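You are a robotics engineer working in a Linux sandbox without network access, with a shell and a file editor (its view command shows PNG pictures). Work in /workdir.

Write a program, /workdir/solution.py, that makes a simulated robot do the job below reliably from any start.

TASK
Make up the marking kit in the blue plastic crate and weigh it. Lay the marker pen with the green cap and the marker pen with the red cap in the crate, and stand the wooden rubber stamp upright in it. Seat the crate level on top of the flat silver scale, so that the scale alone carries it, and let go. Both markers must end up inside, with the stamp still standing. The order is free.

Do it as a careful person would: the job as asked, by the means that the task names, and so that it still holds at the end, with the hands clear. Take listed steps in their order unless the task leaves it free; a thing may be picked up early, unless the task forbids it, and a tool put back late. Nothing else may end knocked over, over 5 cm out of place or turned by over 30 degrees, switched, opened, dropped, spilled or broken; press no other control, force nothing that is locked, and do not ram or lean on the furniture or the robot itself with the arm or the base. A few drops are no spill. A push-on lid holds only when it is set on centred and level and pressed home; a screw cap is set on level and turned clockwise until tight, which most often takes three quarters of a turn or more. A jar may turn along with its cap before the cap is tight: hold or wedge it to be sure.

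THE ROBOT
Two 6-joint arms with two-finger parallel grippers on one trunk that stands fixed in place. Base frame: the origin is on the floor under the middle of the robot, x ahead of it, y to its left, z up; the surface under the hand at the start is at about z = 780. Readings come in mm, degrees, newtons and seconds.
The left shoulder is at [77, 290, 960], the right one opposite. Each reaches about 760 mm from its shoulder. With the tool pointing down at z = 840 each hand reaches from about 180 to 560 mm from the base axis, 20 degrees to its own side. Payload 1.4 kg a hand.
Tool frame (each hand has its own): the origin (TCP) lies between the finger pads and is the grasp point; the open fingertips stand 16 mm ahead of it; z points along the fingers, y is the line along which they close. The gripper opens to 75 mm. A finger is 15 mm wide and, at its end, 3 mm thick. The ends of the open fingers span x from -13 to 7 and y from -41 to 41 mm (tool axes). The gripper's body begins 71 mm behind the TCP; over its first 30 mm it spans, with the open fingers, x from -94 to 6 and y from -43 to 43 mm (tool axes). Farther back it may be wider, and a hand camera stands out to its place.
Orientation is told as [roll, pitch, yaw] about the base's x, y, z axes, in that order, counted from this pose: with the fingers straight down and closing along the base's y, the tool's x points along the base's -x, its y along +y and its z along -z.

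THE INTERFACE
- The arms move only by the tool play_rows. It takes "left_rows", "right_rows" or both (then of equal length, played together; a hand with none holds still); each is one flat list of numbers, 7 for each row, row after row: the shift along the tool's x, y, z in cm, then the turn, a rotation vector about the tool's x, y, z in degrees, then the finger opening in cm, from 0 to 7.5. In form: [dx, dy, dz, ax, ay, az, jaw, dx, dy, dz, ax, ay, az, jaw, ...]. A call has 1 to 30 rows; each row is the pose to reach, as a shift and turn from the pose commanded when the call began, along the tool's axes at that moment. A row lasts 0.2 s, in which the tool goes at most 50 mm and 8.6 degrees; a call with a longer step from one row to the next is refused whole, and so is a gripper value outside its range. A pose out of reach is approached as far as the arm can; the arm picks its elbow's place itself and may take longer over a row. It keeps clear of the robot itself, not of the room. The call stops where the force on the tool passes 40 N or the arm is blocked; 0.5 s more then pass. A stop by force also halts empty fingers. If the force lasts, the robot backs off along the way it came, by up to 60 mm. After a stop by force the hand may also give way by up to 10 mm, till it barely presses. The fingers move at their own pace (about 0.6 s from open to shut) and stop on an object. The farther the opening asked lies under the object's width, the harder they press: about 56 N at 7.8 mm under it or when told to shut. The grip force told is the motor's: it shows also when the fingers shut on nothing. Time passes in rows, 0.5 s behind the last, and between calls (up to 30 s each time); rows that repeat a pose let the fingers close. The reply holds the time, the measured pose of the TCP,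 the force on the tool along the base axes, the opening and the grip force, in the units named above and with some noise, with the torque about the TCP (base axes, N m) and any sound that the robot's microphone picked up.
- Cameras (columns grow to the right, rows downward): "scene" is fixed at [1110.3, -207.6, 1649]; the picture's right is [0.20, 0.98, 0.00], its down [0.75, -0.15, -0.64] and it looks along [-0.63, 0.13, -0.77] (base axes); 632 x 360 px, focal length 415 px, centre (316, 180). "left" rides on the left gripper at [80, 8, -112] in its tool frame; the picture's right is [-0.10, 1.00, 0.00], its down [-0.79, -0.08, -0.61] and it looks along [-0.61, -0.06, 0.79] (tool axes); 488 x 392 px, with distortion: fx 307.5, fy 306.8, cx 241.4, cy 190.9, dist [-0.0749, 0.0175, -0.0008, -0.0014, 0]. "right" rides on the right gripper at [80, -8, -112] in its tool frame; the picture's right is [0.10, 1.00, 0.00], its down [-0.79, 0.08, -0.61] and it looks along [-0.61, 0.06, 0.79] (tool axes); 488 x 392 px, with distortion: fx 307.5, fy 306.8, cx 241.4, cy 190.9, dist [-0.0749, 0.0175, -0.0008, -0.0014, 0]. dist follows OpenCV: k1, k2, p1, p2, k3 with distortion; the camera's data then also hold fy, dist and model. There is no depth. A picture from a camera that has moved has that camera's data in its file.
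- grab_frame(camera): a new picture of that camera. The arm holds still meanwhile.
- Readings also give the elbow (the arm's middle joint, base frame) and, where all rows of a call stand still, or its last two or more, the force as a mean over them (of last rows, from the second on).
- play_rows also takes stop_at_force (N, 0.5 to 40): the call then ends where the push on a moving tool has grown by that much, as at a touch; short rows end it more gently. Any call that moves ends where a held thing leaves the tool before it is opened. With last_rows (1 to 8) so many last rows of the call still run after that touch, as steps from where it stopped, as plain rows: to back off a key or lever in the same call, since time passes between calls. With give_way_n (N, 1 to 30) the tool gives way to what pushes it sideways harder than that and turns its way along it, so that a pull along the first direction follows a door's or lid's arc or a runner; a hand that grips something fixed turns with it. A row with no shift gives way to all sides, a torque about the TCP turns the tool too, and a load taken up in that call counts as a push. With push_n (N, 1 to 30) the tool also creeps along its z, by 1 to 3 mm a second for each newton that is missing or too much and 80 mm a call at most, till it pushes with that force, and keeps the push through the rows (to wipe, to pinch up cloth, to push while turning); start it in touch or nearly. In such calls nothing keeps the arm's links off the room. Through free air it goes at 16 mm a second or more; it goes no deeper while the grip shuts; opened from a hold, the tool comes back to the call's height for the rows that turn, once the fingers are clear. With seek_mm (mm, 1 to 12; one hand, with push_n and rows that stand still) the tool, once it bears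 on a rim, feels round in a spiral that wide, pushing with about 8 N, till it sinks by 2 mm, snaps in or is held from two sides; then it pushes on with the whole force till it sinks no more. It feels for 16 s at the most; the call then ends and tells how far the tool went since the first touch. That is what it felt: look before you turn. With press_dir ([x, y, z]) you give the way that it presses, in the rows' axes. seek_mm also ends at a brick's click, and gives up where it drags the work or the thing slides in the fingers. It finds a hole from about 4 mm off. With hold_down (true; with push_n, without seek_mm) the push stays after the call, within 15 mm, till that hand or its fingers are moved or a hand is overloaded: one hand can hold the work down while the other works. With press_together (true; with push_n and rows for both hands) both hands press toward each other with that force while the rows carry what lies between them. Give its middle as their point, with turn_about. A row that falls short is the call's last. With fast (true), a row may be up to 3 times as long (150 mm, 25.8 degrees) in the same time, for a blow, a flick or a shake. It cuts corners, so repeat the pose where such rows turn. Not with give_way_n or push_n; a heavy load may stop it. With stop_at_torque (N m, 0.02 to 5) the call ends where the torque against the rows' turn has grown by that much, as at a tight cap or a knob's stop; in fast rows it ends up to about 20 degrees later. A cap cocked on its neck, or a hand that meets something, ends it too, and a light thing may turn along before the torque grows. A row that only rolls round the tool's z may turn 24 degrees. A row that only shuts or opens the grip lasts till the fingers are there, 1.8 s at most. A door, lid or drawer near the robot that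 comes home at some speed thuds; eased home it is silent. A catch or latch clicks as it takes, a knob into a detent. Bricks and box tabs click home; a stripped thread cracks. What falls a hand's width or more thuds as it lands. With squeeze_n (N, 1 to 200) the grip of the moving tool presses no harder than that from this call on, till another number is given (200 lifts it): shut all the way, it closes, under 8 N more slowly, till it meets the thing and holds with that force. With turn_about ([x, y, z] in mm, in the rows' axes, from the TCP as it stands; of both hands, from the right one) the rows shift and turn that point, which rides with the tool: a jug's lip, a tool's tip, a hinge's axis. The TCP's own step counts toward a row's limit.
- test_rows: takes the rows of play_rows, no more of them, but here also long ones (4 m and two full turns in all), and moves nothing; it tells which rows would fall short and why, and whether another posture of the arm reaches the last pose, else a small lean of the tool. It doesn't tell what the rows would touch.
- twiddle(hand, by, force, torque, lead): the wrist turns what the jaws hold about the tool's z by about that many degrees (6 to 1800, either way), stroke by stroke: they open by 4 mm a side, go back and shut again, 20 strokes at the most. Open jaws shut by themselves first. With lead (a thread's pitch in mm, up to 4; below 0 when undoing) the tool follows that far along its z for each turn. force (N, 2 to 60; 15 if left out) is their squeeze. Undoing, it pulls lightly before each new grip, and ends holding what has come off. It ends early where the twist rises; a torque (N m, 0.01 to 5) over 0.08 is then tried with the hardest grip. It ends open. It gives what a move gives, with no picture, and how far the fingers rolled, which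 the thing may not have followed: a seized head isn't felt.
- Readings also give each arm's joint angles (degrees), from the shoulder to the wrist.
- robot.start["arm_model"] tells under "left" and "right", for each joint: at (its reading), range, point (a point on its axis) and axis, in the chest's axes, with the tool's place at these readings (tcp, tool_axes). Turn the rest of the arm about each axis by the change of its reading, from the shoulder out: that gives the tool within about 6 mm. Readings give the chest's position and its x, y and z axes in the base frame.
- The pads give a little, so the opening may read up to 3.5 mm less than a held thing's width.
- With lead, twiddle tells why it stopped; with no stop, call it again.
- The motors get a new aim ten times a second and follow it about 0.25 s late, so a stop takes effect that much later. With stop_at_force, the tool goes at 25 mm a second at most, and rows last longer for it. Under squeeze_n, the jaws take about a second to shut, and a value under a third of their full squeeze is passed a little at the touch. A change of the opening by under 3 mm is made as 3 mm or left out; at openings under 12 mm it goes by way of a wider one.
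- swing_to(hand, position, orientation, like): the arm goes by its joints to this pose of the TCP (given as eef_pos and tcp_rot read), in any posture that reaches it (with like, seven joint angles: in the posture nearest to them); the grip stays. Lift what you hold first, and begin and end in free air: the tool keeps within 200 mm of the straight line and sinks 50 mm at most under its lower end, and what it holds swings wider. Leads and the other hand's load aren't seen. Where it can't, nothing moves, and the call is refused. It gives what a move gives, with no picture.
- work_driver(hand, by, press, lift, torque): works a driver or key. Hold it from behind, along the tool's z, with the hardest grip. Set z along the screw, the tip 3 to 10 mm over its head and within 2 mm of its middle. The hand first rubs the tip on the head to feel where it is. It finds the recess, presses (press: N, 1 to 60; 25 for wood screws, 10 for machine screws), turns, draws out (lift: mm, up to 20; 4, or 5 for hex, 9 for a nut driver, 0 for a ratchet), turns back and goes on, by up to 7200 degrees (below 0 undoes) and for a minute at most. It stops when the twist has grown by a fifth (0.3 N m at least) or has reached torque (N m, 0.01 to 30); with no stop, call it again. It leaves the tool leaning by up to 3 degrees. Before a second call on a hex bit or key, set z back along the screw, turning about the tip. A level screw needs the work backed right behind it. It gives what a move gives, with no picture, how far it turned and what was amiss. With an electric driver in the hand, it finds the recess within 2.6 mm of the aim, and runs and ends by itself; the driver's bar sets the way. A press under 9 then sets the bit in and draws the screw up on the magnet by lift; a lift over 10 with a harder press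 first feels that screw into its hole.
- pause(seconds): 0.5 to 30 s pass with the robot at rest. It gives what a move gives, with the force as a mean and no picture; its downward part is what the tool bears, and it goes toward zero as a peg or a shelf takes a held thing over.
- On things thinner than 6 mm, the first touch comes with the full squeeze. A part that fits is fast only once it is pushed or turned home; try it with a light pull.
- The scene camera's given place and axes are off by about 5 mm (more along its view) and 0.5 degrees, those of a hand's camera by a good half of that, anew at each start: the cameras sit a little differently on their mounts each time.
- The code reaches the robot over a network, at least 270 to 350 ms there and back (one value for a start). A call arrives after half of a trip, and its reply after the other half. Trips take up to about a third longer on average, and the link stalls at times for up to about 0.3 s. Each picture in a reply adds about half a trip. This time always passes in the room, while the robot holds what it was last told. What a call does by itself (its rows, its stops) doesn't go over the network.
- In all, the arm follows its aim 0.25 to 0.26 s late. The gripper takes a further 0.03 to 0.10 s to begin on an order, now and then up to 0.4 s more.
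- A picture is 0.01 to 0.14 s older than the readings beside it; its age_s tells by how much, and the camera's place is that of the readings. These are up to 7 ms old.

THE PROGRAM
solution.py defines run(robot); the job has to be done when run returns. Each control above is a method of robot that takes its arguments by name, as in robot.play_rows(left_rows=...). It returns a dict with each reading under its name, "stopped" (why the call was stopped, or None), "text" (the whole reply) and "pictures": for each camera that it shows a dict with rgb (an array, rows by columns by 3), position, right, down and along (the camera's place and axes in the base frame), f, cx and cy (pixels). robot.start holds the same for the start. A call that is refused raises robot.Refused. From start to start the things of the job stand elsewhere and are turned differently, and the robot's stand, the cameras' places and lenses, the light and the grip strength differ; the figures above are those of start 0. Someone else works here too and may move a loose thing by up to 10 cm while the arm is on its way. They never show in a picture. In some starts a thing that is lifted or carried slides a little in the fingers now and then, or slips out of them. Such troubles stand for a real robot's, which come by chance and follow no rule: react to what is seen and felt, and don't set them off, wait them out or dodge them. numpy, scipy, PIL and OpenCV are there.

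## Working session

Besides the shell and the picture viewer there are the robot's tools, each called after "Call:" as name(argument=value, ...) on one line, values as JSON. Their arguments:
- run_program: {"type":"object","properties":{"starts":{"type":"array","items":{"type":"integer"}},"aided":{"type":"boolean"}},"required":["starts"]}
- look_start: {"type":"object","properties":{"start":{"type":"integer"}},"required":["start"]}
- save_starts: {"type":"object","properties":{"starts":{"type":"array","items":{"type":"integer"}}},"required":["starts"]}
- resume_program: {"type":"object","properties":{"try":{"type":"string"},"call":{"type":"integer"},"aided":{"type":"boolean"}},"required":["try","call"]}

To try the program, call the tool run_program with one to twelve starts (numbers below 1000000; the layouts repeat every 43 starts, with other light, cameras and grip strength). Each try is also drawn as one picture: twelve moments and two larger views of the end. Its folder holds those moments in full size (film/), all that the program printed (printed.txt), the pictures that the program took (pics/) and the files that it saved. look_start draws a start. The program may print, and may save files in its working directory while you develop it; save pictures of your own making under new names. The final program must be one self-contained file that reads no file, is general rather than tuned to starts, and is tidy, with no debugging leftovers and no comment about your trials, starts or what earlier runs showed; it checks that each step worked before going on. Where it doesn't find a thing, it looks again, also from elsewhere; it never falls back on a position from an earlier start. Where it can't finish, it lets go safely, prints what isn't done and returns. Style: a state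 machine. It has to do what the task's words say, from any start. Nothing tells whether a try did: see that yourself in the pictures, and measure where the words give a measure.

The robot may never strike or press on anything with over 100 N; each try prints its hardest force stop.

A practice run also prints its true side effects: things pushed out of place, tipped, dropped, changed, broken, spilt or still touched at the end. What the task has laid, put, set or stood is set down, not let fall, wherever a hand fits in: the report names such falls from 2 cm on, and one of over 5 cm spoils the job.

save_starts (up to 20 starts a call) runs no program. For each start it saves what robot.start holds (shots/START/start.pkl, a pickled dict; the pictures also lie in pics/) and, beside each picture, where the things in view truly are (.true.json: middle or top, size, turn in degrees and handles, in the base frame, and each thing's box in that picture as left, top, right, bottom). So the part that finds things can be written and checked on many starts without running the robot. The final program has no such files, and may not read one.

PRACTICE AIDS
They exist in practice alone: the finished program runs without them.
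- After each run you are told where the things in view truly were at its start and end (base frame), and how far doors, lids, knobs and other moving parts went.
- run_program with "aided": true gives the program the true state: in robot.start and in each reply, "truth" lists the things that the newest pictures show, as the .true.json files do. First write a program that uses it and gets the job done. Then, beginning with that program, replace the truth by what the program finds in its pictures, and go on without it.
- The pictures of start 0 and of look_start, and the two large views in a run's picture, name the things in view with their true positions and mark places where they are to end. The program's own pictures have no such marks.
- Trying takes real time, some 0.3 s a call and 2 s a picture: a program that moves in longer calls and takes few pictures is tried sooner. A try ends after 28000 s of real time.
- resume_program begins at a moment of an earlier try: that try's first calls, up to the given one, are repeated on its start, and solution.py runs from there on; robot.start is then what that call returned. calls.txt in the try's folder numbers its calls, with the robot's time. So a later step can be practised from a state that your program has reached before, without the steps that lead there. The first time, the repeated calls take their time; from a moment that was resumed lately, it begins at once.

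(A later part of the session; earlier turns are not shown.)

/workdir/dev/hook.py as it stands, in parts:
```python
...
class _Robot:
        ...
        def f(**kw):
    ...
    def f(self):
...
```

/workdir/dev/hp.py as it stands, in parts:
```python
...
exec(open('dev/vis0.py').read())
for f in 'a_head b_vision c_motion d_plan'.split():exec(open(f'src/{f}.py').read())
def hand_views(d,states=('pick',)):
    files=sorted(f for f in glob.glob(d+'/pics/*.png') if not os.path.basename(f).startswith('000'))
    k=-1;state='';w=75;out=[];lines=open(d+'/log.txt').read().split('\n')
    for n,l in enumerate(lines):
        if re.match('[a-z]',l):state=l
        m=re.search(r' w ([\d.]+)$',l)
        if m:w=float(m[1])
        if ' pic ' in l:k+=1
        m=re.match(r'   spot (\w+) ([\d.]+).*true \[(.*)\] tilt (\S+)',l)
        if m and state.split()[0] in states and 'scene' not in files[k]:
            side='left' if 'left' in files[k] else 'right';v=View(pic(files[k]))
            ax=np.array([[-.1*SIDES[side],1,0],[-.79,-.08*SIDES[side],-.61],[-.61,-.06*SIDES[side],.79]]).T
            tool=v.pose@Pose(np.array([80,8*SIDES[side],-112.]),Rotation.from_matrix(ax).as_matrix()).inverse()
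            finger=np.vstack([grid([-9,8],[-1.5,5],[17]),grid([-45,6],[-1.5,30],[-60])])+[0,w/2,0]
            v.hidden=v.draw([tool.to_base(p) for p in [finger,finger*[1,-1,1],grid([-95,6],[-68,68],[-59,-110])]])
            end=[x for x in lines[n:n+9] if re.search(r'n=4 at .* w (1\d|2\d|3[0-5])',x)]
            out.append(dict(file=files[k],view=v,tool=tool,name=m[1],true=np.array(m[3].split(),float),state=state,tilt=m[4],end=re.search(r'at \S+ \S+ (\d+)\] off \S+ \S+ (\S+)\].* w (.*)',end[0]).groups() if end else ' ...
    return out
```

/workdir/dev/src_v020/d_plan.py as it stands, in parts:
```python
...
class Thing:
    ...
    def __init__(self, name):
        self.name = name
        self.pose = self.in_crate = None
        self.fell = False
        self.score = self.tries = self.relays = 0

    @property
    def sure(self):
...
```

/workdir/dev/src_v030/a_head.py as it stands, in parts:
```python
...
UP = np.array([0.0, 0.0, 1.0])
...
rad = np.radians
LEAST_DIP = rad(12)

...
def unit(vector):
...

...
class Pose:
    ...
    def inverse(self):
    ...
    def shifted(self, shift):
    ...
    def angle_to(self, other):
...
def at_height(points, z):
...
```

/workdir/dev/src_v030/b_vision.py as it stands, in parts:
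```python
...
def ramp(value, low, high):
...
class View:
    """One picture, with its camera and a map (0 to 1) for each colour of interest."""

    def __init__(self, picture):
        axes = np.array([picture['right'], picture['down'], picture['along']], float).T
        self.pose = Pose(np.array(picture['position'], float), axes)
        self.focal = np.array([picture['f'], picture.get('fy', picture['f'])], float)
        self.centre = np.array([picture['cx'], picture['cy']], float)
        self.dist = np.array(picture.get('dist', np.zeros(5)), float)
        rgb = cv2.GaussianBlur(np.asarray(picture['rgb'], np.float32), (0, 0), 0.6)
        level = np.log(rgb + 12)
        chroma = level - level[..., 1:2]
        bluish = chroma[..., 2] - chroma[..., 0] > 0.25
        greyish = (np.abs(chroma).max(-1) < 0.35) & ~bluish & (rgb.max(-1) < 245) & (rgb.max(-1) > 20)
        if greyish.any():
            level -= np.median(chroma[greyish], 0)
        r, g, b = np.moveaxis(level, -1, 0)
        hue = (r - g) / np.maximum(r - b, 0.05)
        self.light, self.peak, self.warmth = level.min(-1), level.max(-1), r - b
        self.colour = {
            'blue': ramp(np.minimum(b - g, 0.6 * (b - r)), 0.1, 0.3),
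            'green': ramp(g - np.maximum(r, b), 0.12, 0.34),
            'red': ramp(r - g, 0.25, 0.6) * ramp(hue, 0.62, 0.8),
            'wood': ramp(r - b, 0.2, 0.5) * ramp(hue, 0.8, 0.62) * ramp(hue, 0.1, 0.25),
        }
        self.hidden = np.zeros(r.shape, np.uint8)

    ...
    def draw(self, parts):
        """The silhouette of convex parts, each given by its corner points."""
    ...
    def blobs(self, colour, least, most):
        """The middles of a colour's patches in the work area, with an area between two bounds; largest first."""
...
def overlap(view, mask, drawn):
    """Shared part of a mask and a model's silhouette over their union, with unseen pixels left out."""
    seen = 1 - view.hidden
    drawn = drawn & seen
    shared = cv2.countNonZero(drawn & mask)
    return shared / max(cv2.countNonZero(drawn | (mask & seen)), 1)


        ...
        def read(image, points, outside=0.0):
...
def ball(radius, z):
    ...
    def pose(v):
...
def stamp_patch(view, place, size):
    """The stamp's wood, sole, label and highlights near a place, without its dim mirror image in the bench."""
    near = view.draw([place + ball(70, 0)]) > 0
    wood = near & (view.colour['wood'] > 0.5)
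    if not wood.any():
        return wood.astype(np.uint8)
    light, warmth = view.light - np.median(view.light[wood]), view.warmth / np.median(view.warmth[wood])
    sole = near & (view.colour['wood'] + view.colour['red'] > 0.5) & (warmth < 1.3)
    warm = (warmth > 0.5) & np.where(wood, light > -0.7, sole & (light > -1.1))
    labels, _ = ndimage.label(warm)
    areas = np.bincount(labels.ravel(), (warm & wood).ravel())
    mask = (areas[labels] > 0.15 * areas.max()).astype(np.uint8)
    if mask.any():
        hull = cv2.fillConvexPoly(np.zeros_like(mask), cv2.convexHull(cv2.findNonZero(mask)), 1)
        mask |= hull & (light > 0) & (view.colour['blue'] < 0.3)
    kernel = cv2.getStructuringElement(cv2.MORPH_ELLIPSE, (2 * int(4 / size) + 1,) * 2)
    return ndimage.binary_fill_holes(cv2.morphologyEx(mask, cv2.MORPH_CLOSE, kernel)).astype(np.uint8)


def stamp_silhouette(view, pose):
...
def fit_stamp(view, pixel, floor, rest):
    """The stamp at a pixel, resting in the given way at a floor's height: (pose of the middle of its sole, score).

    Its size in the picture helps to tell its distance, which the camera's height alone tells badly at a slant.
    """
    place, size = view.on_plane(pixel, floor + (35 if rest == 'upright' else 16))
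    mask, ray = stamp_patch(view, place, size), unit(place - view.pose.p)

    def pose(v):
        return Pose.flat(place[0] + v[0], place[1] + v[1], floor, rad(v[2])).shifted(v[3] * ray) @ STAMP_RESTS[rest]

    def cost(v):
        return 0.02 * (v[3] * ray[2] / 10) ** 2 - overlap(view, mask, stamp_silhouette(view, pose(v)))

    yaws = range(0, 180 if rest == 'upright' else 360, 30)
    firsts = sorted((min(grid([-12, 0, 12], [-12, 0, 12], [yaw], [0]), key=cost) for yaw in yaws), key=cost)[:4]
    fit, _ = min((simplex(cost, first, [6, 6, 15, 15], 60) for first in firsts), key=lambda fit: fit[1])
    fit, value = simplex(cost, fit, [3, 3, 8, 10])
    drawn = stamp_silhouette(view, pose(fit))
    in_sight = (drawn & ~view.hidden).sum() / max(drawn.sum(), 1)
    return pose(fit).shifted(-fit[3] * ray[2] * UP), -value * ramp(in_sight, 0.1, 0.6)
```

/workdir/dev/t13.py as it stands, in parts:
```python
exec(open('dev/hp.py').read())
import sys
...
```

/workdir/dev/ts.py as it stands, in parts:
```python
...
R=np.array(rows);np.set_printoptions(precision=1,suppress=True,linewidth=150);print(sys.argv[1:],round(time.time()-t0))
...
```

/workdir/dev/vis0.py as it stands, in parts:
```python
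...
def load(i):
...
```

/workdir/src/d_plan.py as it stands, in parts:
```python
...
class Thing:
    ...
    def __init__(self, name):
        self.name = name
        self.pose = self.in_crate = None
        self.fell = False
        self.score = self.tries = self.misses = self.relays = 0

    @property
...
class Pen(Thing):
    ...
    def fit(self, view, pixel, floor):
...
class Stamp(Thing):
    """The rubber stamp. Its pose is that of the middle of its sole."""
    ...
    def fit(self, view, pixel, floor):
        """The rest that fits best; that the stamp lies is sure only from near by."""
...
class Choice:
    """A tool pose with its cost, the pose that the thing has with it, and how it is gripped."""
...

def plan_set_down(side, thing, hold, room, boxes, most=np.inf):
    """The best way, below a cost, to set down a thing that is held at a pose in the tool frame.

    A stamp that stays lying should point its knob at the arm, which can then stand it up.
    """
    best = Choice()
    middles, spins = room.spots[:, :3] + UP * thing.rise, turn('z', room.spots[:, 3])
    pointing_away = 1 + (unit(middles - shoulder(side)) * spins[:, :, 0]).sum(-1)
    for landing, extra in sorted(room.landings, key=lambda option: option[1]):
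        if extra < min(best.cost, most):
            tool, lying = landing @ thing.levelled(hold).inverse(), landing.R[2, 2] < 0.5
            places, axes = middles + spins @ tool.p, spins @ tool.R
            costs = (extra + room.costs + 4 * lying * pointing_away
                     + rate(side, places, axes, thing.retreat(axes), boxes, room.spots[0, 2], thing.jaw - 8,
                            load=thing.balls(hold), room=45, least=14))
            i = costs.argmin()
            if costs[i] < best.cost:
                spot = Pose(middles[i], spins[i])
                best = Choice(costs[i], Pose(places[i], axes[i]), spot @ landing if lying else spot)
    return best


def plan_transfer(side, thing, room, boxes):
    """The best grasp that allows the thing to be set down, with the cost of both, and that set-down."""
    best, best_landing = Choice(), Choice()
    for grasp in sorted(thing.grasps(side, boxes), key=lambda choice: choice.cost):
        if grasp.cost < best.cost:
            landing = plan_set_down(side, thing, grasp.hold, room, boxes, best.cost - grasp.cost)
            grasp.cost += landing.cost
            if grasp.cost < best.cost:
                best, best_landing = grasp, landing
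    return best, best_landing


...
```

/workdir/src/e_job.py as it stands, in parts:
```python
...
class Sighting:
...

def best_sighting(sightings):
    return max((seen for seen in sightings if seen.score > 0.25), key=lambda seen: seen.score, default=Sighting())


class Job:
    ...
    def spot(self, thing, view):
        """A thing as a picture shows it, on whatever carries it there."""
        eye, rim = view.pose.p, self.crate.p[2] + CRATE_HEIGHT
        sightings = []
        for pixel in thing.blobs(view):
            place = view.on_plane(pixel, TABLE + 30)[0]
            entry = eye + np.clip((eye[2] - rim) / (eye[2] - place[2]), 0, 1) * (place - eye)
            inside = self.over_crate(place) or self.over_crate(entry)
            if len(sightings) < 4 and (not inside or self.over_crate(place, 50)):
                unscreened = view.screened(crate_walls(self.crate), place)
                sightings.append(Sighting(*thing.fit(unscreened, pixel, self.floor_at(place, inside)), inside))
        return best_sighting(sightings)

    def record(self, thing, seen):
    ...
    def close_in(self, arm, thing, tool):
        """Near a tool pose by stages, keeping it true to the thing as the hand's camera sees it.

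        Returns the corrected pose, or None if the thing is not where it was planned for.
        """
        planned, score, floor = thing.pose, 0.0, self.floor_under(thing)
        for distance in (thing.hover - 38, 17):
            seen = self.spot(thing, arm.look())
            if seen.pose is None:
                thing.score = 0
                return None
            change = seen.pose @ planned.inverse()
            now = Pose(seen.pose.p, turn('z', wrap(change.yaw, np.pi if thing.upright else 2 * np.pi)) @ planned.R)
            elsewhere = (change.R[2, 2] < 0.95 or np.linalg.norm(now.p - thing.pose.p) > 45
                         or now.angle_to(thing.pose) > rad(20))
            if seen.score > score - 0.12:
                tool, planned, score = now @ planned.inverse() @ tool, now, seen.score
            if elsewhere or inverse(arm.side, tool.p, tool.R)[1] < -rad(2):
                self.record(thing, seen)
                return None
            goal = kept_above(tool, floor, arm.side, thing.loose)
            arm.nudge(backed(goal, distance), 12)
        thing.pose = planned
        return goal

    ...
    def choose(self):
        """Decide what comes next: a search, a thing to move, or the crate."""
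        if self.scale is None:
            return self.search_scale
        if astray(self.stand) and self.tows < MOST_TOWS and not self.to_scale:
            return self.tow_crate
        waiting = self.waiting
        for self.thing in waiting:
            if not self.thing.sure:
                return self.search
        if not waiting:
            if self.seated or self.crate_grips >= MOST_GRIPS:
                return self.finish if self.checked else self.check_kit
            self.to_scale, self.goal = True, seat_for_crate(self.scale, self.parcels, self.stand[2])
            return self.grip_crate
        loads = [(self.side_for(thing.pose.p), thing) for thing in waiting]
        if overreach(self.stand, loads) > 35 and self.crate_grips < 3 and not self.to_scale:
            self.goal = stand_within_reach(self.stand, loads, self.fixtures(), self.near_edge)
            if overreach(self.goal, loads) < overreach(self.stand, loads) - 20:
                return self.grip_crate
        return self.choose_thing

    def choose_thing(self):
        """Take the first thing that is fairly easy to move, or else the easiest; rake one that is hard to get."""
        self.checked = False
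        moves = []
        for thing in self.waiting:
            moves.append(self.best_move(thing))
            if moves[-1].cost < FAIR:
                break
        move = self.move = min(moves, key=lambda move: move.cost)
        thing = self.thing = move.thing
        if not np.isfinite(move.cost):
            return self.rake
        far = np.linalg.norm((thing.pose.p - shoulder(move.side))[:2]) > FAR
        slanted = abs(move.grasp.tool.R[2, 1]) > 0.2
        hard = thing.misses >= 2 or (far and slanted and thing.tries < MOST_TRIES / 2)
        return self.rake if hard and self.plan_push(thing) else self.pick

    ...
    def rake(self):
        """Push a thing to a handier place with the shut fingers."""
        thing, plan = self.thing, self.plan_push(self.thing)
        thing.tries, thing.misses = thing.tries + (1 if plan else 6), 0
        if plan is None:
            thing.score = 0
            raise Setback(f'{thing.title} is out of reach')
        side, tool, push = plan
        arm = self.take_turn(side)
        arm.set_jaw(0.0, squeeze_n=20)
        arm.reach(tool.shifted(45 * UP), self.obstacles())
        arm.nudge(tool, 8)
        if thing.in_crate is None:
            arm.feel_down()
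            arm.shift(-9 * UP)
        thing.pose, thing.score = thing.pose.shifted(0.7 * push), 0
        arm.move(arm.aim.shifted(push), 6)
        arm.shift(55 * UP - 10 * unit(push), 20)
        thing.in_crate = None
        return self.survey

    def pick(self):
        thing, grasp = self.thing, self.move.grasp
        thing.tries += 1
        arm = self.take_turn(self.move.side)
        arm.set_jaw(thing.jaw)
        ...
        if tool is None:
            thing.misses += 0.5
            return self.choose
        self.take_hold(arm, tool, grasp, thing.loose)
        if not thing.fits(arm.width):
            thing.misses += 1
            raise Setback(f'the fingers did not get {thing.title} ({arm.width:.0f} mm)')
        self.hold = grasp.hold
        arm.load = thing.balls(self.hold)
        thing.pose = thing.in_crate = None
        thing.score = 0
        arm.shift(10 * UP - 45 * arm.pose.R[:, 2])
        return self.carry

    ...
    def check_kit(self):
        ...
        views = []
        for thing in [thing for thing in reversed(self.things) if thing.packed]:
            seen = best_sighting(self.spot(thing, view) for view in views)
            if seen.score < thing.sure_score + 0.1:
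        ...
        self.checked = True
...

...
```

View /workdir/dev/v.png

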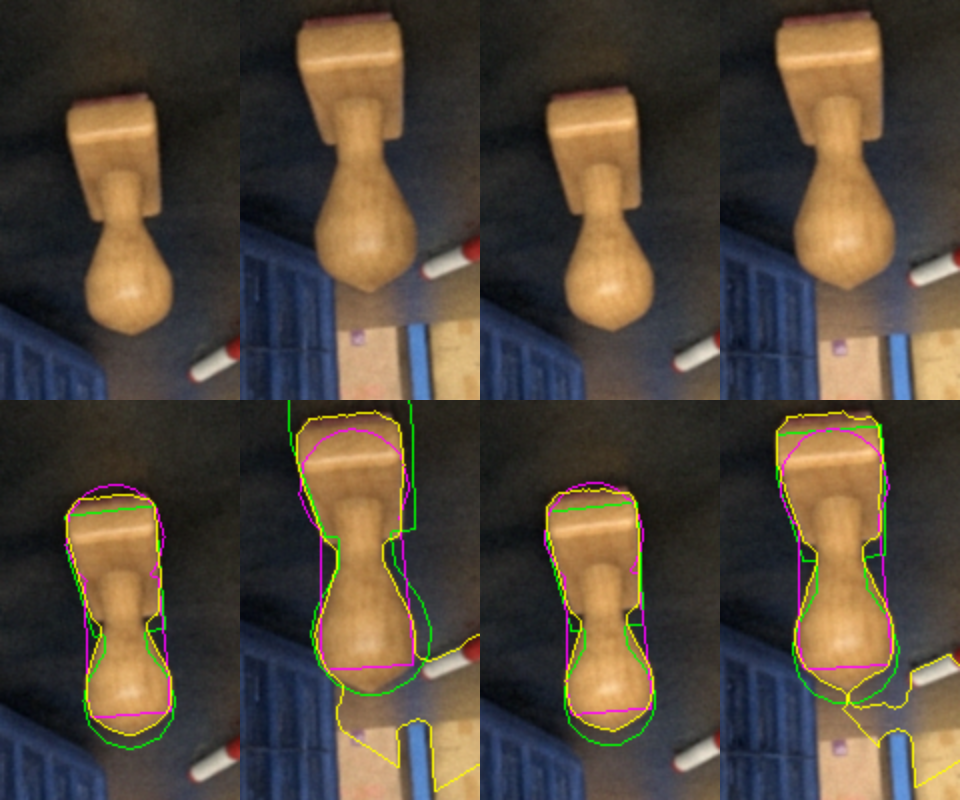

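```bash
cd /workdir; cp -r src dev/src_v033; python3 - <<'P'
def rep(p,old,new):
    s=open(p).read();assert s.count(old)==1,(p,old,s.count(old));open(p,'w').write(s.replace(old,new))
p='src/b_vision.py'
rep(p,"""        self.colour = {
            'blue': ramp(np.minimum(b - g, 0.6 * (b - r)), 0.1, 0.3),""","""        rays = (np.dstack(np.indices(r.shape)[::-1]) - self.centre) / self.focal
        self.on_bench = unit(at_height(rays, 1)) @ axes[2] < -np.sin(HORIZON_DIP)
        self.colour = {
            'blue': ramp(np.minimum(b - g, 0.6 * (b - r)), 0.1, 0.3) * self.on_bench,""")
rep(p,"ramp(hue, 0.1, 0.25),","ramp(hue, 0.1, 0.25) * self.on_bench,")
rep(p,"""    seen = 1 - view.hidden
    drawn""","""    seen = (1 - view.hidden) & view.on_bench
    drawn""")
rep(p,"near = view.draw([place + ball(70, 0)]) > 0\n","near = (view.draw([place + ball(70, 0)]) > 0) & view.on_bench\n")
rep(p,'''"""One picture, with its camera and a map (0 to 1) for each colour of interest."""''','''"""One picture, with its camera and a map (0 to 1) for each colour of interest.

    Lines of sight that hardly dip may pass over the bench, to shelves and cartons with the crate's and stamp's colours.
    """''')
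rep('src/a_head.py','LEAST_DIP = rad(12)','HORIZON_DIP, LEAST_DIP = rad(9), rad(12)')
P
cat > dev/t14.py <<'P'
import sys,pickle,time
src=open('dev/hp.py').read().replace("f'src/{f}.py'","f'%s/{f}.py'"%sys.argv[1]);exec(src)
out={}
for d in sorted(glob.glob('runs/03[0-3]_*')):
    if not os.path.exists(d+'/log.txt'):continue
    for h in hand_views(d,('pick','set_down','check_kit','search')):
        if h['name']!='stamp' or h['state'].split()[0]!='pick':continue
        v=h['view'];st=Stamp('stamp');floor=h['true'][2]-39
        fits=[st.fit(v,px,floor) for px in st.blobs(v)[:4]]
        q,s=max(fits,key=lambda f:f[1],default=(None,0))
        out[h['file']]=(s,q.R[2,2] if q else 0,q.p[:2]-h['true'][:2] if q else np.zeros(2),q.yaw if q else 0,np.degrees(np.arcsin(unit(v.pose.p-h['true']-[0,0,39])[2])))
pickle.dump(out,open(sys.argv[2],'wb'))
P
(python3 dev/t14.py dev/src_v033 /tmp/a.pkl & python3 dev/t14.py src /tmp/b.pkl; wait); cat > dev/t15.py <<'P'
import pickle,numpy as np
a,b=(pickle.load(open(f'/tmp/{x}.pkl','rb')) for x in 'ab')
print(len(a))
for k in a:
    x,y=a[k],b[k]
    if abs(x[0]-y[0])>0.02 or np.linalg.norm(x[2]-y[2])>1.5 or y[0]<0.86 or y[1]<0.9:
        print(k[5:],'dip %.0f'%x[4],'%.2f %.1f %s'%(x[0],x[1],np.round(x[2])),'-> %.2f %.1f %s'%(y[0],y[1],np.round(y[2])))
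P
python3 dev/t15.py
```

```text
107
031_start222/pics/066_left.png dip 16 0.84 1.0 [ 5. -5.] -> 0.84 1.0 [ 5. -5.]
031_start222/pics/070_left.png dip 17 0.85 1.0 [3. 1.] -> 0.85 1.0 [3. 1.]
031_start222/pics/072_left.png dip 9 0.86 1.0 [-1. -4.] -> 0.91 0.0 [-187. -132.]
032_start235/pics/115_left.png dip 8 0.88 1.0 [1. 5.] -> 0.88 1.0 [-0.  4.]
033_start246/pics/099_left.png dip 8 0.74 -0.3 [ 36. -10.] -> 0.92 1.0 [-2.  1.]
033_start246/pics/133_left.png dip 9 0.83 -0.3 [ 36. -10.] -> 0.94 1.0 [0. 0.]
033_start246/pics/143_left.png dip 9 0.83 -0.3 [23. -6.] -> 0.94 1.0 [-2.  2.]
033_start246/pics/152_left.png dip 9 0.72 -0.3 [ 39. -11.] -> 0.90 1.0 [-2.  2.]
033_start246/pics/162_left.png dip 9 0.83 -0.3 [ 38. -11.] -> 0.94 1.0 [-1.  1.]
033_start246/pics/171_left.png dip 9 0.83 -0.3 [ 39. -12.] -> 0.94 1.0 [-1.  1.]
033_start246/pics/180_left.png dip 10 0.83 -0.3 [24. -7.] -> 0.94 1.0 [-2.  1.]
033_start246/pics/189_left.png dip 10 0.83 -0.3 [23. -6.] -> 0.94 1.0 [-2.  1.]
```

```bash
cd /workdir; python3 - <<'P'
def rep(p,old,new):
    s=open(p).read();assert s.count(old)==1,(p,old,s.count(old));open(p,'w').write(s.replace(old,new))
p='src/b_vision.py'
rep(p,"in_sight = (drawn & ~view.hidden).sum() / max(drawn.sum(), 1)","in_sight = (drawn & ~view.hidden & view.on_bench).sum() / max(drawn.sum(), 1)")
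P
python3 dev/t14.py src /tmp/b.pkl; python3 dev/t15.py; cat > dev/t16.py <<'P'
exec(open('dev/hp.py').read())
import sys
h=[h for h in hand_views(sys.argv[1]) if sys.argv[2] in h['file']][0]
v=h['view'];st=Stamp('stamp');im=cv2.imread(h['file'])
for px in st.blobs(v):
    q,s=st.fit(v,px,780);print(px.round(),q.p.round(),q.R[2,2].round(1),round(s,2))
    c,_=cv2.findContours(stamp_silhouette(v,q),cv2.RETR_EXTERNAL,cv2.CHAIN_APPROX_NONE);cv2.drawContours(im,c,-1,(0,255,0),1)
c,_=cv2.findContours((v.colour['wood']>.5).astype(np.uint8),cv2.RETR_EXTERNAL,cv2.CHAIN_APPROX_NONE);cv2.drawContours(im,c,-1,(0,255,255),1)
c,_=cv2.findContours(v.on_bench.astype(np.uint8),cv2.RETR_EXTERNAL,cv2.CHAIN_APPROX_NONE);cv2.drawContours(im,c,-1,(0,0,255),1)
cv2.imwrite('dev/v.png',cv2.resize(im,None,fx=1.5,fy=1.5))
P
python3 dev/t16.py runs/031_start222 072_left
```

```text
107
031_start222/pics/066_left.png dip 16 0.84 1.0 [ 5. -5.] -> 0.84 1.0 [ 5. -5.]
031_start222/pics/070_left.png dip 17 0.85 1.0 [3. 1.] -> 0.85 1.0 [3. 1.]
031_start222/pics/072_left.png dip 9 0.86 1.0 [-1. -4.] -> 0.91 0.0 [-187. -132.]
032_start235/pics/115_left.png dip 8 0.88 1.0 [1. 5.] -> 0.88 1.0 [-0.  4.]
033_start246/pics/099_left.png dip 8 0.74 -0.3 [ 36. -10.] -> 0.92 1.0 [-2.  1.]
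033_start246/pics/133_left.png dip 9 0.83 -0.3 [ 36. -10.] -> 0.94 1.0 [0. 0.]
033_start246/pics/143_left.png dip 9 0.83 -0.3 [23. -6.] -> 0.94 1.0 [-2.  2.]
033_start246/pics/152_left.png dip 9 0.72 -0.3 [ 39. -11.] -> 0.90 1.0 [-2.  2.]
033_start246/pics/162_left.png dip 9 0.83 -0.3 [ 38. -11.] -> 0.94 1.0 [-1.  1.]
033_start246/pics/171_left.png dip 9 0.83 -0.3 [ 39. -12.] -> 0.94 1.0 [-1.  1.]
033_start246/pics/180_left.png dip 10 0.83 -0.3 [24. -7.] -> 0.94 1.0 [-2.  1.]
033_start246/pics/189_left.png dip 10 0.83 -0.3 [23. -6.] -> 0.94 1.0 [-2.  1.]
[235. 146.] [435. 153. 780.] 1.0 0.86
[ 22. 173.] [249.  25. 796.] 0.0 0.91
[ 25. 150.] [249.  25. 796.] 0.0 0.91
```

View /workdir/dev/v.png

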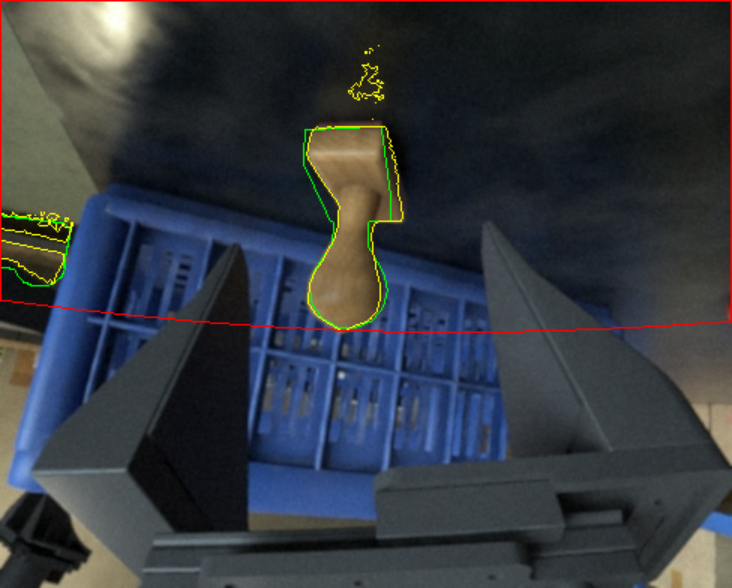

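```bash
cd /workdir; python3 - <<'P'
def rep(p,old,new):
    s=open(p).read();assert s.count(old)==1,(p,old,s.count(old));open(p,'w').write(s.replace(old,new))
p='src/b_vision.py'
rep(p,"""    return pose(fit).shifted(-fit[3] * ray[2] * UP), -value * ramp(in_sight, 0.1, 0.6)""",
"""    cut_off = drawn[[0, -1]].any() or drawn[:, [0, -1]].any()
    return pose(fit).shifted(-fit[3] * ray[2] * UP), -value * ramp(in_sight, 0.1, 0.6) * (0.65 if cut_off else 1)""")
p='src/d_plan.py'
rep(p,"""        self.score = self.tries = self.misses = self.relays = 0
""","""        self.score = self.tries = self.relays = 0
        self.missed_from = []
""")
rep(p,'''    """The best grasp that allows the thing to be set down, with the cost of both, and that set-down."""
    best, best_landing = Choice(), Choice()
    for grasp in sorted(thing.grasps(side, boxes), key=lambda choice: choice.cost):
''','''    """The best grasp that allows the thing to be set down, with the cost of both, and that set-down.

    A grasp like those that have missed again and again costs more.
    """
    best, best_landing, grasps = Choice(), Choice(), thing.grasps(side, boxes)
    for grasp in grasps:
        grasp.cost += 2 * max(sum(grasp.tool.angle_to(tool) < rad(12) for tool in thing.missed_from) - 1, 0)
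    for grasp in sorted(grasps, key=lambda choice: choice.cost):
''')
p='src/e_job.py'
rep(p,'''def best_sighting(sightings):
    return max((seen for seen in sightings if seen.score > 0.25), key=lambda seen: seen.score, default=Sighting())
''','''def best_sighting(sightings, expected):
    """The sighting that fits best, with some favour for one near the pose that is expected, if any is."""
    def merit(seen):
        return seen.score - 0.2 * ramp(np.linalg.norm(seen.pose.p - (expected or seen.pose).p), 60, 200)

    return max((seen for seen in sightings if seen.score > 0.25), key=merit, default=Sighting())
''')
rep(p,"        return best_sighting(sightings)\n","        return best_sighting(sightings, thing.pose if thing.sure else None)\n")
rep(p,"best_sighting(self.spot(thing, view) for view in views)","best_sighting([self.spot(thing, view) for view in views], thing.pose)")
rep(p,"""            change = seen.pose @ planned.inverse()
            now =""","""            if seen.score < score and (seen.pose @ planned.inverse()).R[2, 2] < 0.95:
                seen.pose = planned
            change = seen.pose @ planned.inverse()
            now =""")
rep(p,"""        Returns the corrected pose, or None if the thing is not where it was planned for.
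""","""        A poorer look does not overrule a better one on how the thing rests. Returns the corrected pose, or None if
        the thing is not where it was planned for.
""")
rep(p,"hard = thing.misses >= 2 or","hard = len(thing.missed_from) >= 4 or")
rep(p,"thing.tries, thing.misses = thing.tries + (1 if plan else 6), 0","thing.tries, thing.missed_from = thing.tries + (1 if plan else 6), []")
rep(p,"            thing.misses += 0.5\n","            thing.missed_from.append(grasp.tool)\n")
rep(p,"            thing.misses += 1\n","            thing.missed_from += [grasp.tool] * 2\n")
rep(p,"""        thing.pose = thing.in_crate = None
        thing.score = 0
""","""        thing.pose = thing.in_crate = None
        thing.score, thing.missed_from = 0, []
""")
P
grep -n misses src/*; python3 dev/t14.py src /tmp/b.pkl; python3 dev/t15.py; dev/build.sh dev; cat dev/sim.py | head -40
```

```text
107
031_start222/pics/066_left.png dip 16 0.84 1.0 [ 5. -5.] -> 0.84 1.0 [ 5. -5.]
031_start222/pics/070_left.png dip 17 0.85 1.0 [3. 1.] -> 0.85 1.0 [3. 1.]
031_start222/pics/072_left.png dip 9 0.86 1.0 [-1. -4.] -> 0.86 1.0 [-1. -4.]
032_start235/pics/115_left.png dip 8 0.88 1.0 [1. 5.] -> 0.88 1.0 [-0.  4.]
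033_start246/pics/099_left.png dip 8 0.74 -0.3 [ 36. -10.] -> 0.92 1.0 [-2.  1.]
033_start246/pics/133_left.png dip 9 0.83 -0.3 [ 36. -10.] -> 0.94 1.0 [0. 0.]
033_start246/pics/143_left.png dip 9 0.83 -0.3 [23. -6.] -> 0.94 1.0 [-2.  2.]
033_start246/pics/152_left.png dip 9 0.72 -0.3 [ 39. -11.] -> 0.90 1.0 [-2.  2.]
033_start246/pics/162_left.png dip 9 0.83 -0.3 [ 38. -11.] -> 0.94 1.0 [-1.  1.]
033_start246/pics/171_left.png dip 9 0.83 -0.3 [ 39. -12.] -> 0.94 1.0 [-1.  1.]
033_start246/pics/180_left.png dip 10 0.83 -0.3 [24. -7.] -> 0.94 1.0 [-2.  1.]
033_start246/pics/189_left.png dip 10 0.83 -0.3 [23. -6.] -> 0.94 1.0 [-2.  1.]
1835 solution.py
# kinematic dry run of the planning on seen layouts: dev/sim.py [jitter seed] layouts...
import sys,time,pickle,numpy as np
exec(open('dev/vis0.py').read())
for f in 'a_head b_vision c_motion d_plan e_job'.split():exec(open(f'src/{f}.py').read())
def mkjob(crate,scale,green,red,stamp):
    j=Job.__new__(Job);j.things=[Pen('green'),Pen('red'),Stamp('stamp')];j.stand=np.array([crate[0],crate[1],wrap(rad(crate[2]),np.pi),0.])
    j.scale=Pose.flat(scale[0],scale[1],TABLE,rad(scale[2]));j.parcels=[Box.standing(Pose.flat(*j.scale.p[:2]+[100,-230],TABLE),PARCEL_HALF,PARCEL_HEIGHT)]
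    j.near_edge,j.left_edge=j.stand[0]-170,j.stand[1]+230;j.into_crate=j.to_scale=j.checked=False;j.crate_grips=j.tows=0
    for t,p in zip(j.things,(green,red,stamp)):j.record(t,Sighting(Pose.flat(p[0],p[1],TABLE+t.rise,rad(p[2])),.9,False))
    return j
def dry(j):
    o=[]
    for _ in range(14):
        s=j.choose()
        if s==j.grip_crate:
            g=plan_crate_grip('right',j.stand,j.goal,j.scale,j.fixtures());j.crate_grips+=1
            o.append('%s%.0f'%('SEAT' if j.to_scale else 'pull%d,%d:'%(*(j.goal-j.stand)[:2],),g.cost))
            if j.to_scale:break
            j.stand=j.goal
            for t in j.things:
                if t.in_crate is not None:t.pose=j.crate@t.in_crate
            continue
        s=j.choose_thing();t=j.thing
        if s==j.rake:
            near=j.side_for(t.pose.p)
            c,push=plan_rake(near,near,t,TABLE,j.obstacles(t),j.near_edge);o.append('RAKE%s %.0f'%(t.name[0],c.cost))
            if push is None:break
            t.pose=t.pose.shifted(push*.4);t.tries+=1;continue
        j.side,j.into_crate=j.move.side,j.move.into_crate;g=j.move.grasp;g.cost=j.move.cost;t.tries+=1;hold=g.tool.inverse()@g.thing;t.pose=None
        l=plan_set_down(j.side,t,hold,j.room_for(j.side,t,j.into_crate),j.obstacles())
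        o.append('%s%s%s%.0f/%d'%(t.name[0],'' if j.into_crate else 'R','k'*(g.squeeze<30),g.cost,np.degrees(np.arccos(min(1,-g.tool.R[2,2]))))+('r%d'%np.degrees(np.arcsin(abs(g.tool.R[2,1]))))*(t.name=='red'))
        t.relays+=not j.into_crate;j.record(t,Sighting(l.thing,.9,j.into_crate))
    return ' '.join(o)
def layout(i):
    s,T=load(i);return [np.array([*T[k]['centre'][:2],T[k]['yaw']]) for k in('crate','scale','green','red','stamp')]
if __name__=='__main__':
    for i in sys.argv[1:]:
        try:print(i,dry(mkjob(*layout(int(i)))),end='; ',flush=True)
        except KeyError as e:print(i,'missing',e,end='; ')
```

```bash
cd /workdir; awk '/^pick/{c++} c==2' runs/032_start235/log.txt | grep -vE "pic |nudge miss" | cut -c1-140 | head -24
```

```text
pick #11 t=34 green
   plan cost 5.9 tilt 28 into=True tool [387 -94 790] l sq40 roll 28
   #12 r n=16 at [216 -430 1065] off [2 -1 1] [-0 -1 0] F [1 -0 2] w 44.0
   #14 l n=2 at [214 429 1064] off [0 -0 -0] [-0 0 -0] F [1 -0 0] w 44.0
   #16 l n=33 at [355 -100 856] off [1 -1 4] [-1 -0 0] F [-3 8 0] w 44.0
   spot green 0.90 [399 -126 791] yaw 89 up 1.0 err [-4 -7] 3 | true [403 -119 789] tilt 0
   #18 l n=3 at [374 -109 830] off [-0 -3 4] [-1 0 -0] F [-6 12 -1] w 44.0
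   spot green 0.90 [400 -125 790] yaw 89 up 1.0 err [-3 -6] 3 | true [403 -119 789] tilt 0
   #20 l n=2 at [380 -103 818] off [-3 -1 4] [-0 0 -0] F [-2 6 2] w 44.0
   #21 l n=3 at [389 -104 809] off [-4 -2 9] [-0 0 -0] F [-0 -1 2] w 44.0
   #22 l n=2 at [389 -104 809] off [-5 -2 14] [0 0 -0] F [2 -6 6] w 44.0
   #23 l n=2 at [388 -105 810] off [-1 -0 1] [0 0 -0] F [-4 9 0] w 44.0
   #24 l n=2 at [390 -107 813] off [0 -2 4] [-0 -0 -0] F [0 -2 1] w 30.8
   #25 l n=2 at [390 -108 809] off [0 -1 5] [-0 -0 0] F [1 -1 1] w 30.8
   #26 l n=1 at [390 -109 809] off [-1 -1 0] [0 0 -0] F [-4 8 -0] w 30.8
   #27 l n=4 at [391 -108 812] off [1 -1 3] [-0 -0 -0] F [1 -1 0] w 0.0
   !! Setback('the fingers did not get the green marker (0 mm)')
recover #27 t=71 
   #28 l n=2 at [393 -108 814] off [3 -1 5] [0 -1 -0] F [-1 2 1] w 59.7
   #29 l n=8 at [378 -111 884] off [2 1 3] [-1 -0 -0] F [-2 2 0] w 59.7
survey #29 t=75 
   #31 l n=33 at [216 432 1066] off [2 2 1] [1 0 -1] F [3 1 4] w 59.7
   crate [584.2 104.8 -3.6 0.0] err [1 -5 0] -0.6 tilt 0
   fit_plate [560 -180 780] 0 0.44 true [560 -177 789]
```

Call:
run_program(starts=[246,289,332,261,268,274,286,287,293,265], aided=true)

```text
start 246: the program ran to its end; ended at 416 s after 183 calls; force stops 0; side effects: none; picture: runs/034_start246/film.png
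truly, at the start (base frame, mm): marker pen middle [414.0, -276.0, 789.0], turned -111.0 degrees; route crate top [740.0, -66.0, 792.0], turned -180.0 degrees; marker pen middle [792.0, 249.0, 789.0], turned 143.0 degrees; rubber stamp middle [525.0, 228.0, 819.0], turned -147.0 degrees; plastic crate middle [740.0, -66.0, 865.0], turned -180.0 degrees; kitchen scale middle [707.0, -361.0, 789.0], turned -180.0 degrees
truly, at the end (base frame, mm): marker pen middle [692.0, -302.0, 818.0], turned 144.0 degrees; route crate top [683.0, -331.0, 810.0], turned 179.0 degrees; marker pen middle [587.0, -361.0, 819.0], turned 88.0 degrees; rubber stamp middle [753.0, -307.0, 849.0], turned 161.0 degrees; plastic crate middle [683.0, -331.0, 883.0], turned 179.0 degrees; kitchen scale middle [707.0, -361.0, 789.0], turned -180.0 degrees
truly, parts that move: left charging contact slides from 0 (shut) to 2 (open) mm: -0 at the start, -0 to -0 on the way, -0 at the end; print key slides from 0 (shut) to 3 (open) mm: -0 at the start, -0 to -0 on the way, -0 at the end; kitchen scale tare button slides from 0 (shut) to 2 (open) mm: -0 at the start, -0 to 2 on the way, 2 at the end; printer lid turns from 0 (shut) to 105 (open) degrees: -0 at the start, -0 to -0 on the way, -0 at the end
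Done: the packed crate is seated on the scale.
calls 183 pics 47 clock 415.6 setbacks 0

start 289: the program ran to its end; ended at 395 s after 181 calls; force stops 0; side effects: none; picture: runs/034_start289/film.png
truly, at the start (base frame, mm): marker pen middle [414.0, -276.0, 789.0], turned -111.0 degrees; route crate top [740.0, -66.0, 792.0], turned -180.0 degrees; marker pen middle [792.0, 249.0, 789.0], turned 143.0 degrees; rubber stamp middle [525.0, 228.0, 819.0], turned -147.0 degrees; plastic crate middle [740.0, -66.0, 865.0], turned -180.0 degrees; kitchen scale middle [707.0, -361.0, 789.0], turned -180.0 degrees; kitchen scale tare button middle [638.0, -271.0, 799.0], slid to -0.0 (shut 0.0, open 2.0)
truly, at the end (base frame, mm): marker pen middle [691.0, -303.0, 818.0], turned -150.0 degrees; route crate top [680.0, -328.0, 810.0], turned 179.0 degrees; marker pen middle [561.0, -366.0, 818.0], turned 104.0 degrees; rubber stamp middle [642.0, -283.0, 849.0], turned 163.0 degrees; plastic crate middle [680.0, -328.0, 883.0], turned 179.0 degrees; kitchen scale middle [707.0, -361.0, 789.0], turned -180.0 degrees
truly, parts that move: kitchen scale tare button slides from 0 (shut) to 2 (open) mm: -0 at the start, -0 to 2 on the way, 2 at the end; print key slides from 0 (shut) to 3 (open) mm: -0 at the start, -0 to -0 on the way, -0 at the end; printer lid turns from 0 (shut) to 105 (open) degrees: -0 at the start, -0 to -0 on the way, -0 at the end
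Done: the packed crate is seated on the scale.
calls 181 pics 48 clock 394.2 setbacks 0

start 332: the program ran to its end; ended at 296 s after 125 calls; force stops 0; side effects: none; picture: runs/034_start332/film.png
truly, at the start (base frame, mm): marker pen middle [414.0, -276.0, 789.0], turned -111.0 degrees; route crate top [740.0, -66.0, 792.0], turned -180.0 degrees; marker pen middle [792.0, 249.0, 789.0], turned 143.0 degrees; rubber stamp middle [525.0, 228.0, 819.0], turned -147.0 degrees; plastic crate middle [740.0, -66.0, 865.0], turned -180.0 degrees; kitchen scale middle [707.0, -361.0, 789.0], turned -180.0 degrees
truly, at the end (base frame, mm): route crate top [683.0, -336.0, 810.0], turned -180.0 degrees; marker pen middle [838.0, 272.0, 788.0], turned 141.0 degrees; rubber stamp middle [583.0, -347.0, 849.0], turned -108.0 degrees; plastic crate middle [683.0, -337.0, 883.0], turned -180.0 degrees; kitchen scale middle [707.0, -361.0, 789.0], turned -180.0 degrees
truly, parts that move: print key slides from 0 (shut) to 3 (open) mm: -0 at the start, -0 to -0 on the way, -0 at the end; printer lid turns from 0 (shut) to 105 (open) degrees: -0 at the start, -0 to -0 on the way, -0 at the end
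Setback in rake: the red marker is out of reach
Setback in rake: the red marker is out of reach
Setback in rake: the red marker is out of reach
Not done: the red marker is not in the crate as it should be
calls 125 pics 37 clock 294.9 setbacks 3

start 261: the program ran to its end; ended at 368 s after 164 calls; force stops 0; side effects: none; picture: runs/034_start261/film.png
truly, at the start (base frame, mm): marker pen middle [423.0, -257.0, 789.0], turned -44.0 degrees; route crate top [576.0, 2.0, 792.0], turned 0.0 degrees; marker pen middle [772.0, 311.0, 789.0], turned -79.0 degrees; rubber stamp middle [426.0, 348.0, 819.0], turned 111.0 degrees; plastic crate middle [576.0, 2.0, 865.0], turned 0.0 degrees; kitchen scale middle [671.0, -290.0, 789.0], turned 89.0 degrees
truly, at the end (base frame, mm): marker pen middle [666.0, -242.0, 818.0], turned 142.0 degrees; route crate top [668.0, -272.0, 810.0], turned -1.0 degrees; marker pen middle [533.0, -280.0, 819.0], turned -109.0 degrees; rubber stamp middle [706.0, -224.0, 849.0], turned 178.0 degrees; plastic crate middle [668.0, -272.0, 883.0], turned -1.0 degrees; kitchen scale middle [671.0, -290.0, 789.0], turned 89.0 degrees
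truly, parts that move: kitchen scale tare button slides from 0 (shut) to 2 (open) mm: -0 at the start, -0 to -0 on the way, -0 at the end; printer lid turns from 0 (shut) to 105 (open) degrees: -0 at the start, -0 to -0 on the way, -0 at the end
Done: the packed crate is seated on the scale.
calls 164 pics 41 clock 367.2 setbacks 0

start 268: the program ran to its end; ended at 387 s after 172 calls; force stops 0; side effects: none; picture: runs/034_start268/film.png
truly, at the start (base frame, mm): marker pen middle [503.0, -394.0, 789.0], turned 111.0 degrees; route crate top [726.0, 15.0, 792.0], turned -170.0 degrees; marker pen middle [691.0, 248.0, 789.0], turned 24.0 degrees; rubber stamp middle [694.0, 349.0, 819.0], turned -27.0 degrees; plastic crate middle [726.0, 15.0, 865.0], turned -170.0 degrees; kitchen scale middle [768.0, -288.0, 789.0], turned 90.0 degrees
truly, at the end (base frame, mm): marker pen middle [745.0, -229.0, 818.0], turned -54.0 degrees; route crate top [742.0, -287.0, 810.0], turned 177.0 degrees; marker pen middle [656.0, -314.0, 818.0], turned -62.0 degrees; rubber stamp middle [811.0, -173.0, 849.0], turned -3.0 degrees; plastic crate middle [741.0, -287.0, 883.0], turned 177.0 degrees; kitchen scale middle [768.0, -288.0, 789.0], turned 90.0 degrees
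truly, parts that move: kitchen scale tare button slides from 0 (shut) to 2 (open) mm: -0 at the start, -0 to -0 on the way, -0 at the end; print key slides from 0 (shut) to 3 (open) mm: -0 at the start, -0 to -0 on the way, -0 at the end; printer lid turns from 0 (shut) to 105 (open) degrees: -0 at the start, -0 to -0 on the way, -0 at the end
Done: the packed crate is seated on the scale.
calls 172 pics 45 clock 386.6 setbacks 0

start 274: the program ran to its end; ended at 348 s after 162 calls; force stops 0; side effects: none; picture: runs/034_start274/film.png
truly, at the start (base frame, mm): marker pen middle [466.0, -335.0, 789.0], turned -20.0 degrees; route crate top [599.0, -28.0, 792.0], turned 0.0 degrees; marker pen middle [731.0, 186.0, 789.0], turned -18.0 degrees; rubber stamp middle [651.0, 279.0, 819.0], turned 9.0 degrees; plastic crate middle [599.0, -28.0, 865.0], turned 0.0 degrees; kitchen scale middle [731.0, -328.0, 789.0], turned -92.0 degrees
truly, at the end (base frame, mm): marker pen middle [700.0, -254.0, 818.0], turned 134.0 degrees; route crate top [707.0, -323.0, 810.0], turned -2.0 degrees; marker pen middle [592.0, -359.0, 820.0], turned -81.0 degrees; rubber stamp middle [778.0, -278.0, 849.0], turned -6.0 degrees; plastic crate middle [707.0, -323.0, 883.0], turned -2.0 degrees; kitchen scale middle [731.0, -328.0, 789.0], turned -92.0 degrees
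truly, parts that move: kitchen scale tare button slides from 0 (shut) to 2 (open) mm: -0 at the start, -0 to -0 on the way, -0 at the end; left charging contact slides from 0 (shut) to 2 (open) mm: -0 at the start, -0 to -0 on the way, -0 at the end; printer lid turns from 0 (shut) to 105 (open) degrees: -0 at the start, -0 to -0 on the way, -0 at the end
Done: the packed crate is seated on the scale.
calls 162 pics 44 clock 347.4 setbacks 0

start 286: the program ran to its end; ended at 404 s after 177 calls; force stops 0; side effects: none; picture: runs/034_start286/film.png
truly, at the start (base frame, mm): marker pen middle [376.0, -243.0, 789.0], turned -159.0 degrees; route crate top [617.0, 71.0, 792.0], turned 7.0 degrees; marker pen middle [731.0, 357.0, 789.0], turned -132.0 degrees; rubber stamp middle [475.0, 350.0, 819.0], turned 122.0 degrees; plastic crate middle [617.0, 71.0, 865.0], turned 7.0 degrees; kitchen scale middle [610.0, -250.0, 789.0], turned 179.0 degrees; kitchen scale tare button middle [543.0, -159.0, 799.0], slid to -0.0 (shut 0.0, open 2.0)
truly, at the end (base frame, mm): marker pen middle [650.0, -134.0, 818.0], turned -1.0 degrees; route crate top [603.0, -229.0, 810.0], turned -1.0 degrees; marker pen middle [482.0, -278.0, 819.0], turned 94.0 degrees; rubber stamp middle [638.0, -111.0, 849.0], turned 179.0 degrees; plastic crate middle [604.0, -229.0, 883.0], turned -1.0 degrees; kitchen scale middle [610.0, -250.0, 789.0], turned 179.0 degrees
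truly, parts that move: kitchen scale tare button slides from 0 (shut) to 2 (open) mm: -0 at the start, -0 to -0 on the way, -0 at the end; printer lid turns from 0 (shut) to 105 (open) degrees: -0 at the start, -0 to -0 on the way, -0 at the end; print key slides from 0 (shut) to 3 (open) mm: -0 at the start, -0 to -0 on the way, -0 at the end
Setback in pick: the fingers did not get the red marker (0 mm)
Setback in rake: the stamp is out of reach
Done: the packed crate is seated on the scale.
calls 177 pics 47 clock 403.8 setbacks 2

start 287: the program ran to its end; ended at 428 s after 187 calls; force stops 0; side effects: none; picture: runs/034_start287/film.png
truly, at the start (base frame, mm): marker pen middle [333.0, -212.0, 789.0], turned 102.0 degrees; route crate top [951.0, 298.0, 793.0], turned 132.0 degrees; marker pen middle [550.0, 375.0, 789.0], turned 0.0 degrees; rubber stamp middle [401.0, 460.0, 819.0], turned 12.0 degrees; plastic crate middle [952.0, 298.0, 866.0], turned 132.0 degrees; kitchen scale middle [510.0, -125.0, 789.0], turned 90.0 degrees; kitchen scale tare button middle [600.0, -57.0, 799.0], slid to -0.0 (shut 0.0, open 2.0)
truly, at the end (base frame, mm): marker pen middle [488.0, -93.0, 818.0], turned -34.0 degrees; route crate top [516.0, -115.0, 810.0], turned 177.0 degrees; marker pen middle [384.0, -138.0, 819.0], turned -94.0 degrees; rubber stamp middle [565.0, -84.0, 849.0], turned 44.0 degrees; plastic crate middle [516.0, -115.0, 883.0], turned 177.0 degrees; kitchen scale middle [510.0, -125.0, 789.0], turned 90.0 degrees
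truly, parts that move: kitchen scale tare button slides from 0 (shut) to 2 (open) mm: -0 at the start, -0 to -0 on the way, -0 at the end; print key slides from 0 (shut) to 3 (open) mm: -0 at the start, -0 to -0 on the way, -0 at the end; printer lid turns from 0 (shut) to 105 (open) degrees: -0 at the start, -0 to -0 on the way, -0 at the end
Done: the packed crate is seated on the scale.
calls 187 pics 45 clock 427.1 setbacks 0

start 293: the program ran to its end; ended at 412 s after 175 calls; force stops 0; side effects: none; picture: runs/034_start293/film.png
truly, at the start (base frame, mm): marker pen middle [406.0, -339.0, 789.0], turned 34.0 degrees; route crate top [725.0, -83.0, 792.0], turned 178.0 degrees; marker pen middle [748.0, 194.0, 789.0], turned 34.0 degrees; rubber stamp middle [534.0, 125.0, 819.0], turned 49.0 degrees; plastic crate middle [725.0, -83.0, 865.0], turned 178.0 degrees; kitchen scale middle [747.0, -408.0, 789.0], turned -85.0 degrees
truly, at the end (base frame, mm): marker pen middle [716.0, -410.0, 819.0], turned -62.0 degrees; route crate top [725.0, -386.0, 810.0], turned 178.0 degrees; marker pen middle [607.0, -288.0, 818.0], turned -152.0 degrees; rubber stamp middle [640.0, -423.0, 849.0], turned 58.0 degrees; plastic crate middle [725.0, -386.0, 883.0], turned 178.0 degrees; kitchen scale middle [747.0, -408.0, 789.0], turned -86.0 degrees; print key middle [575.0, 570.0, 871.0], slid to -0.0 (shut 0.0, open 3.0)
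truly, parts that move: print key slides from 0 (shut) to 3 (open) mm: -0 at the start, -0 to -0 on the way, -0 at the end; kitchen scale tare button slides from 0 (shut) to 2 (open) mm: -0 at the start, -0 to 2 on the way, 2 at the end; printer lid turns from 0 (shut) to 105 (open) degrees: -0 at the start, -0 to -0 on the way, -0 at the end
Done: the packed crate is seated on the scale.
calls 175 pics 47 clock 411.5 setbacks 0

start 265: the program ran to its end; ended at 401 s after 168 calls; force stops 0; side effects: none; picture: runs/034_start265/film.png
truly, at the start (base frame, mm): marker pen middle [421.0, -329.0, 789.0], turned -146.0 degrees; route crate top [628.0, -76.0, 792.0], turned -177.0 degrees; marker pen middle [743.0, 193.0, 789.0], turned -105.0 degrees; rubber stamp middle [436.0, 157.0, 819.0], turned -57.0 degrees; plastic crate middle [628.0, -76.0, 865.0], turned -177.0 degrees; kitchen scale middle [648.0, -393.0, 789.0], turned -76.0 degrees; kitchen scale tare button middle [576.0, -481.0, 799.0], slid to -0.0 (shut 0.0, open 2.0)
truly, at the end (base frame, mm): marker pen middle [606.0, -291.0, 820.0], turned -163.0 degrees; route crate top [645.0, -384.0, 810.0], turned 179.0 degrees; marker pen middle [588.0, -278.0, 818.0], turned 18.0 degrees; rubber stamp middle [730.0, -310.0, 849.0], turned 20.0 degrees; plastic crate middle [645.0, -384.0, 883.0], turned 179.0 degrees; kitchen scale middle [648.0, -393.0, 789.0], turned -76.0 degrees; kitchen scale tare button middle [576.0, -481.0, 797.0], slid to 2.0 (shut 0.0, open 2.0)
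truly, parts that move: kitchen scale tare button slides from 0 (shut) to 2 (open) mm: -0 at the start, -0 to 2 on the way, 2 at the end
Done: the packed crate is seated on the scale.
calls 168 pics 43 clock 400.1 setbacks 0
```

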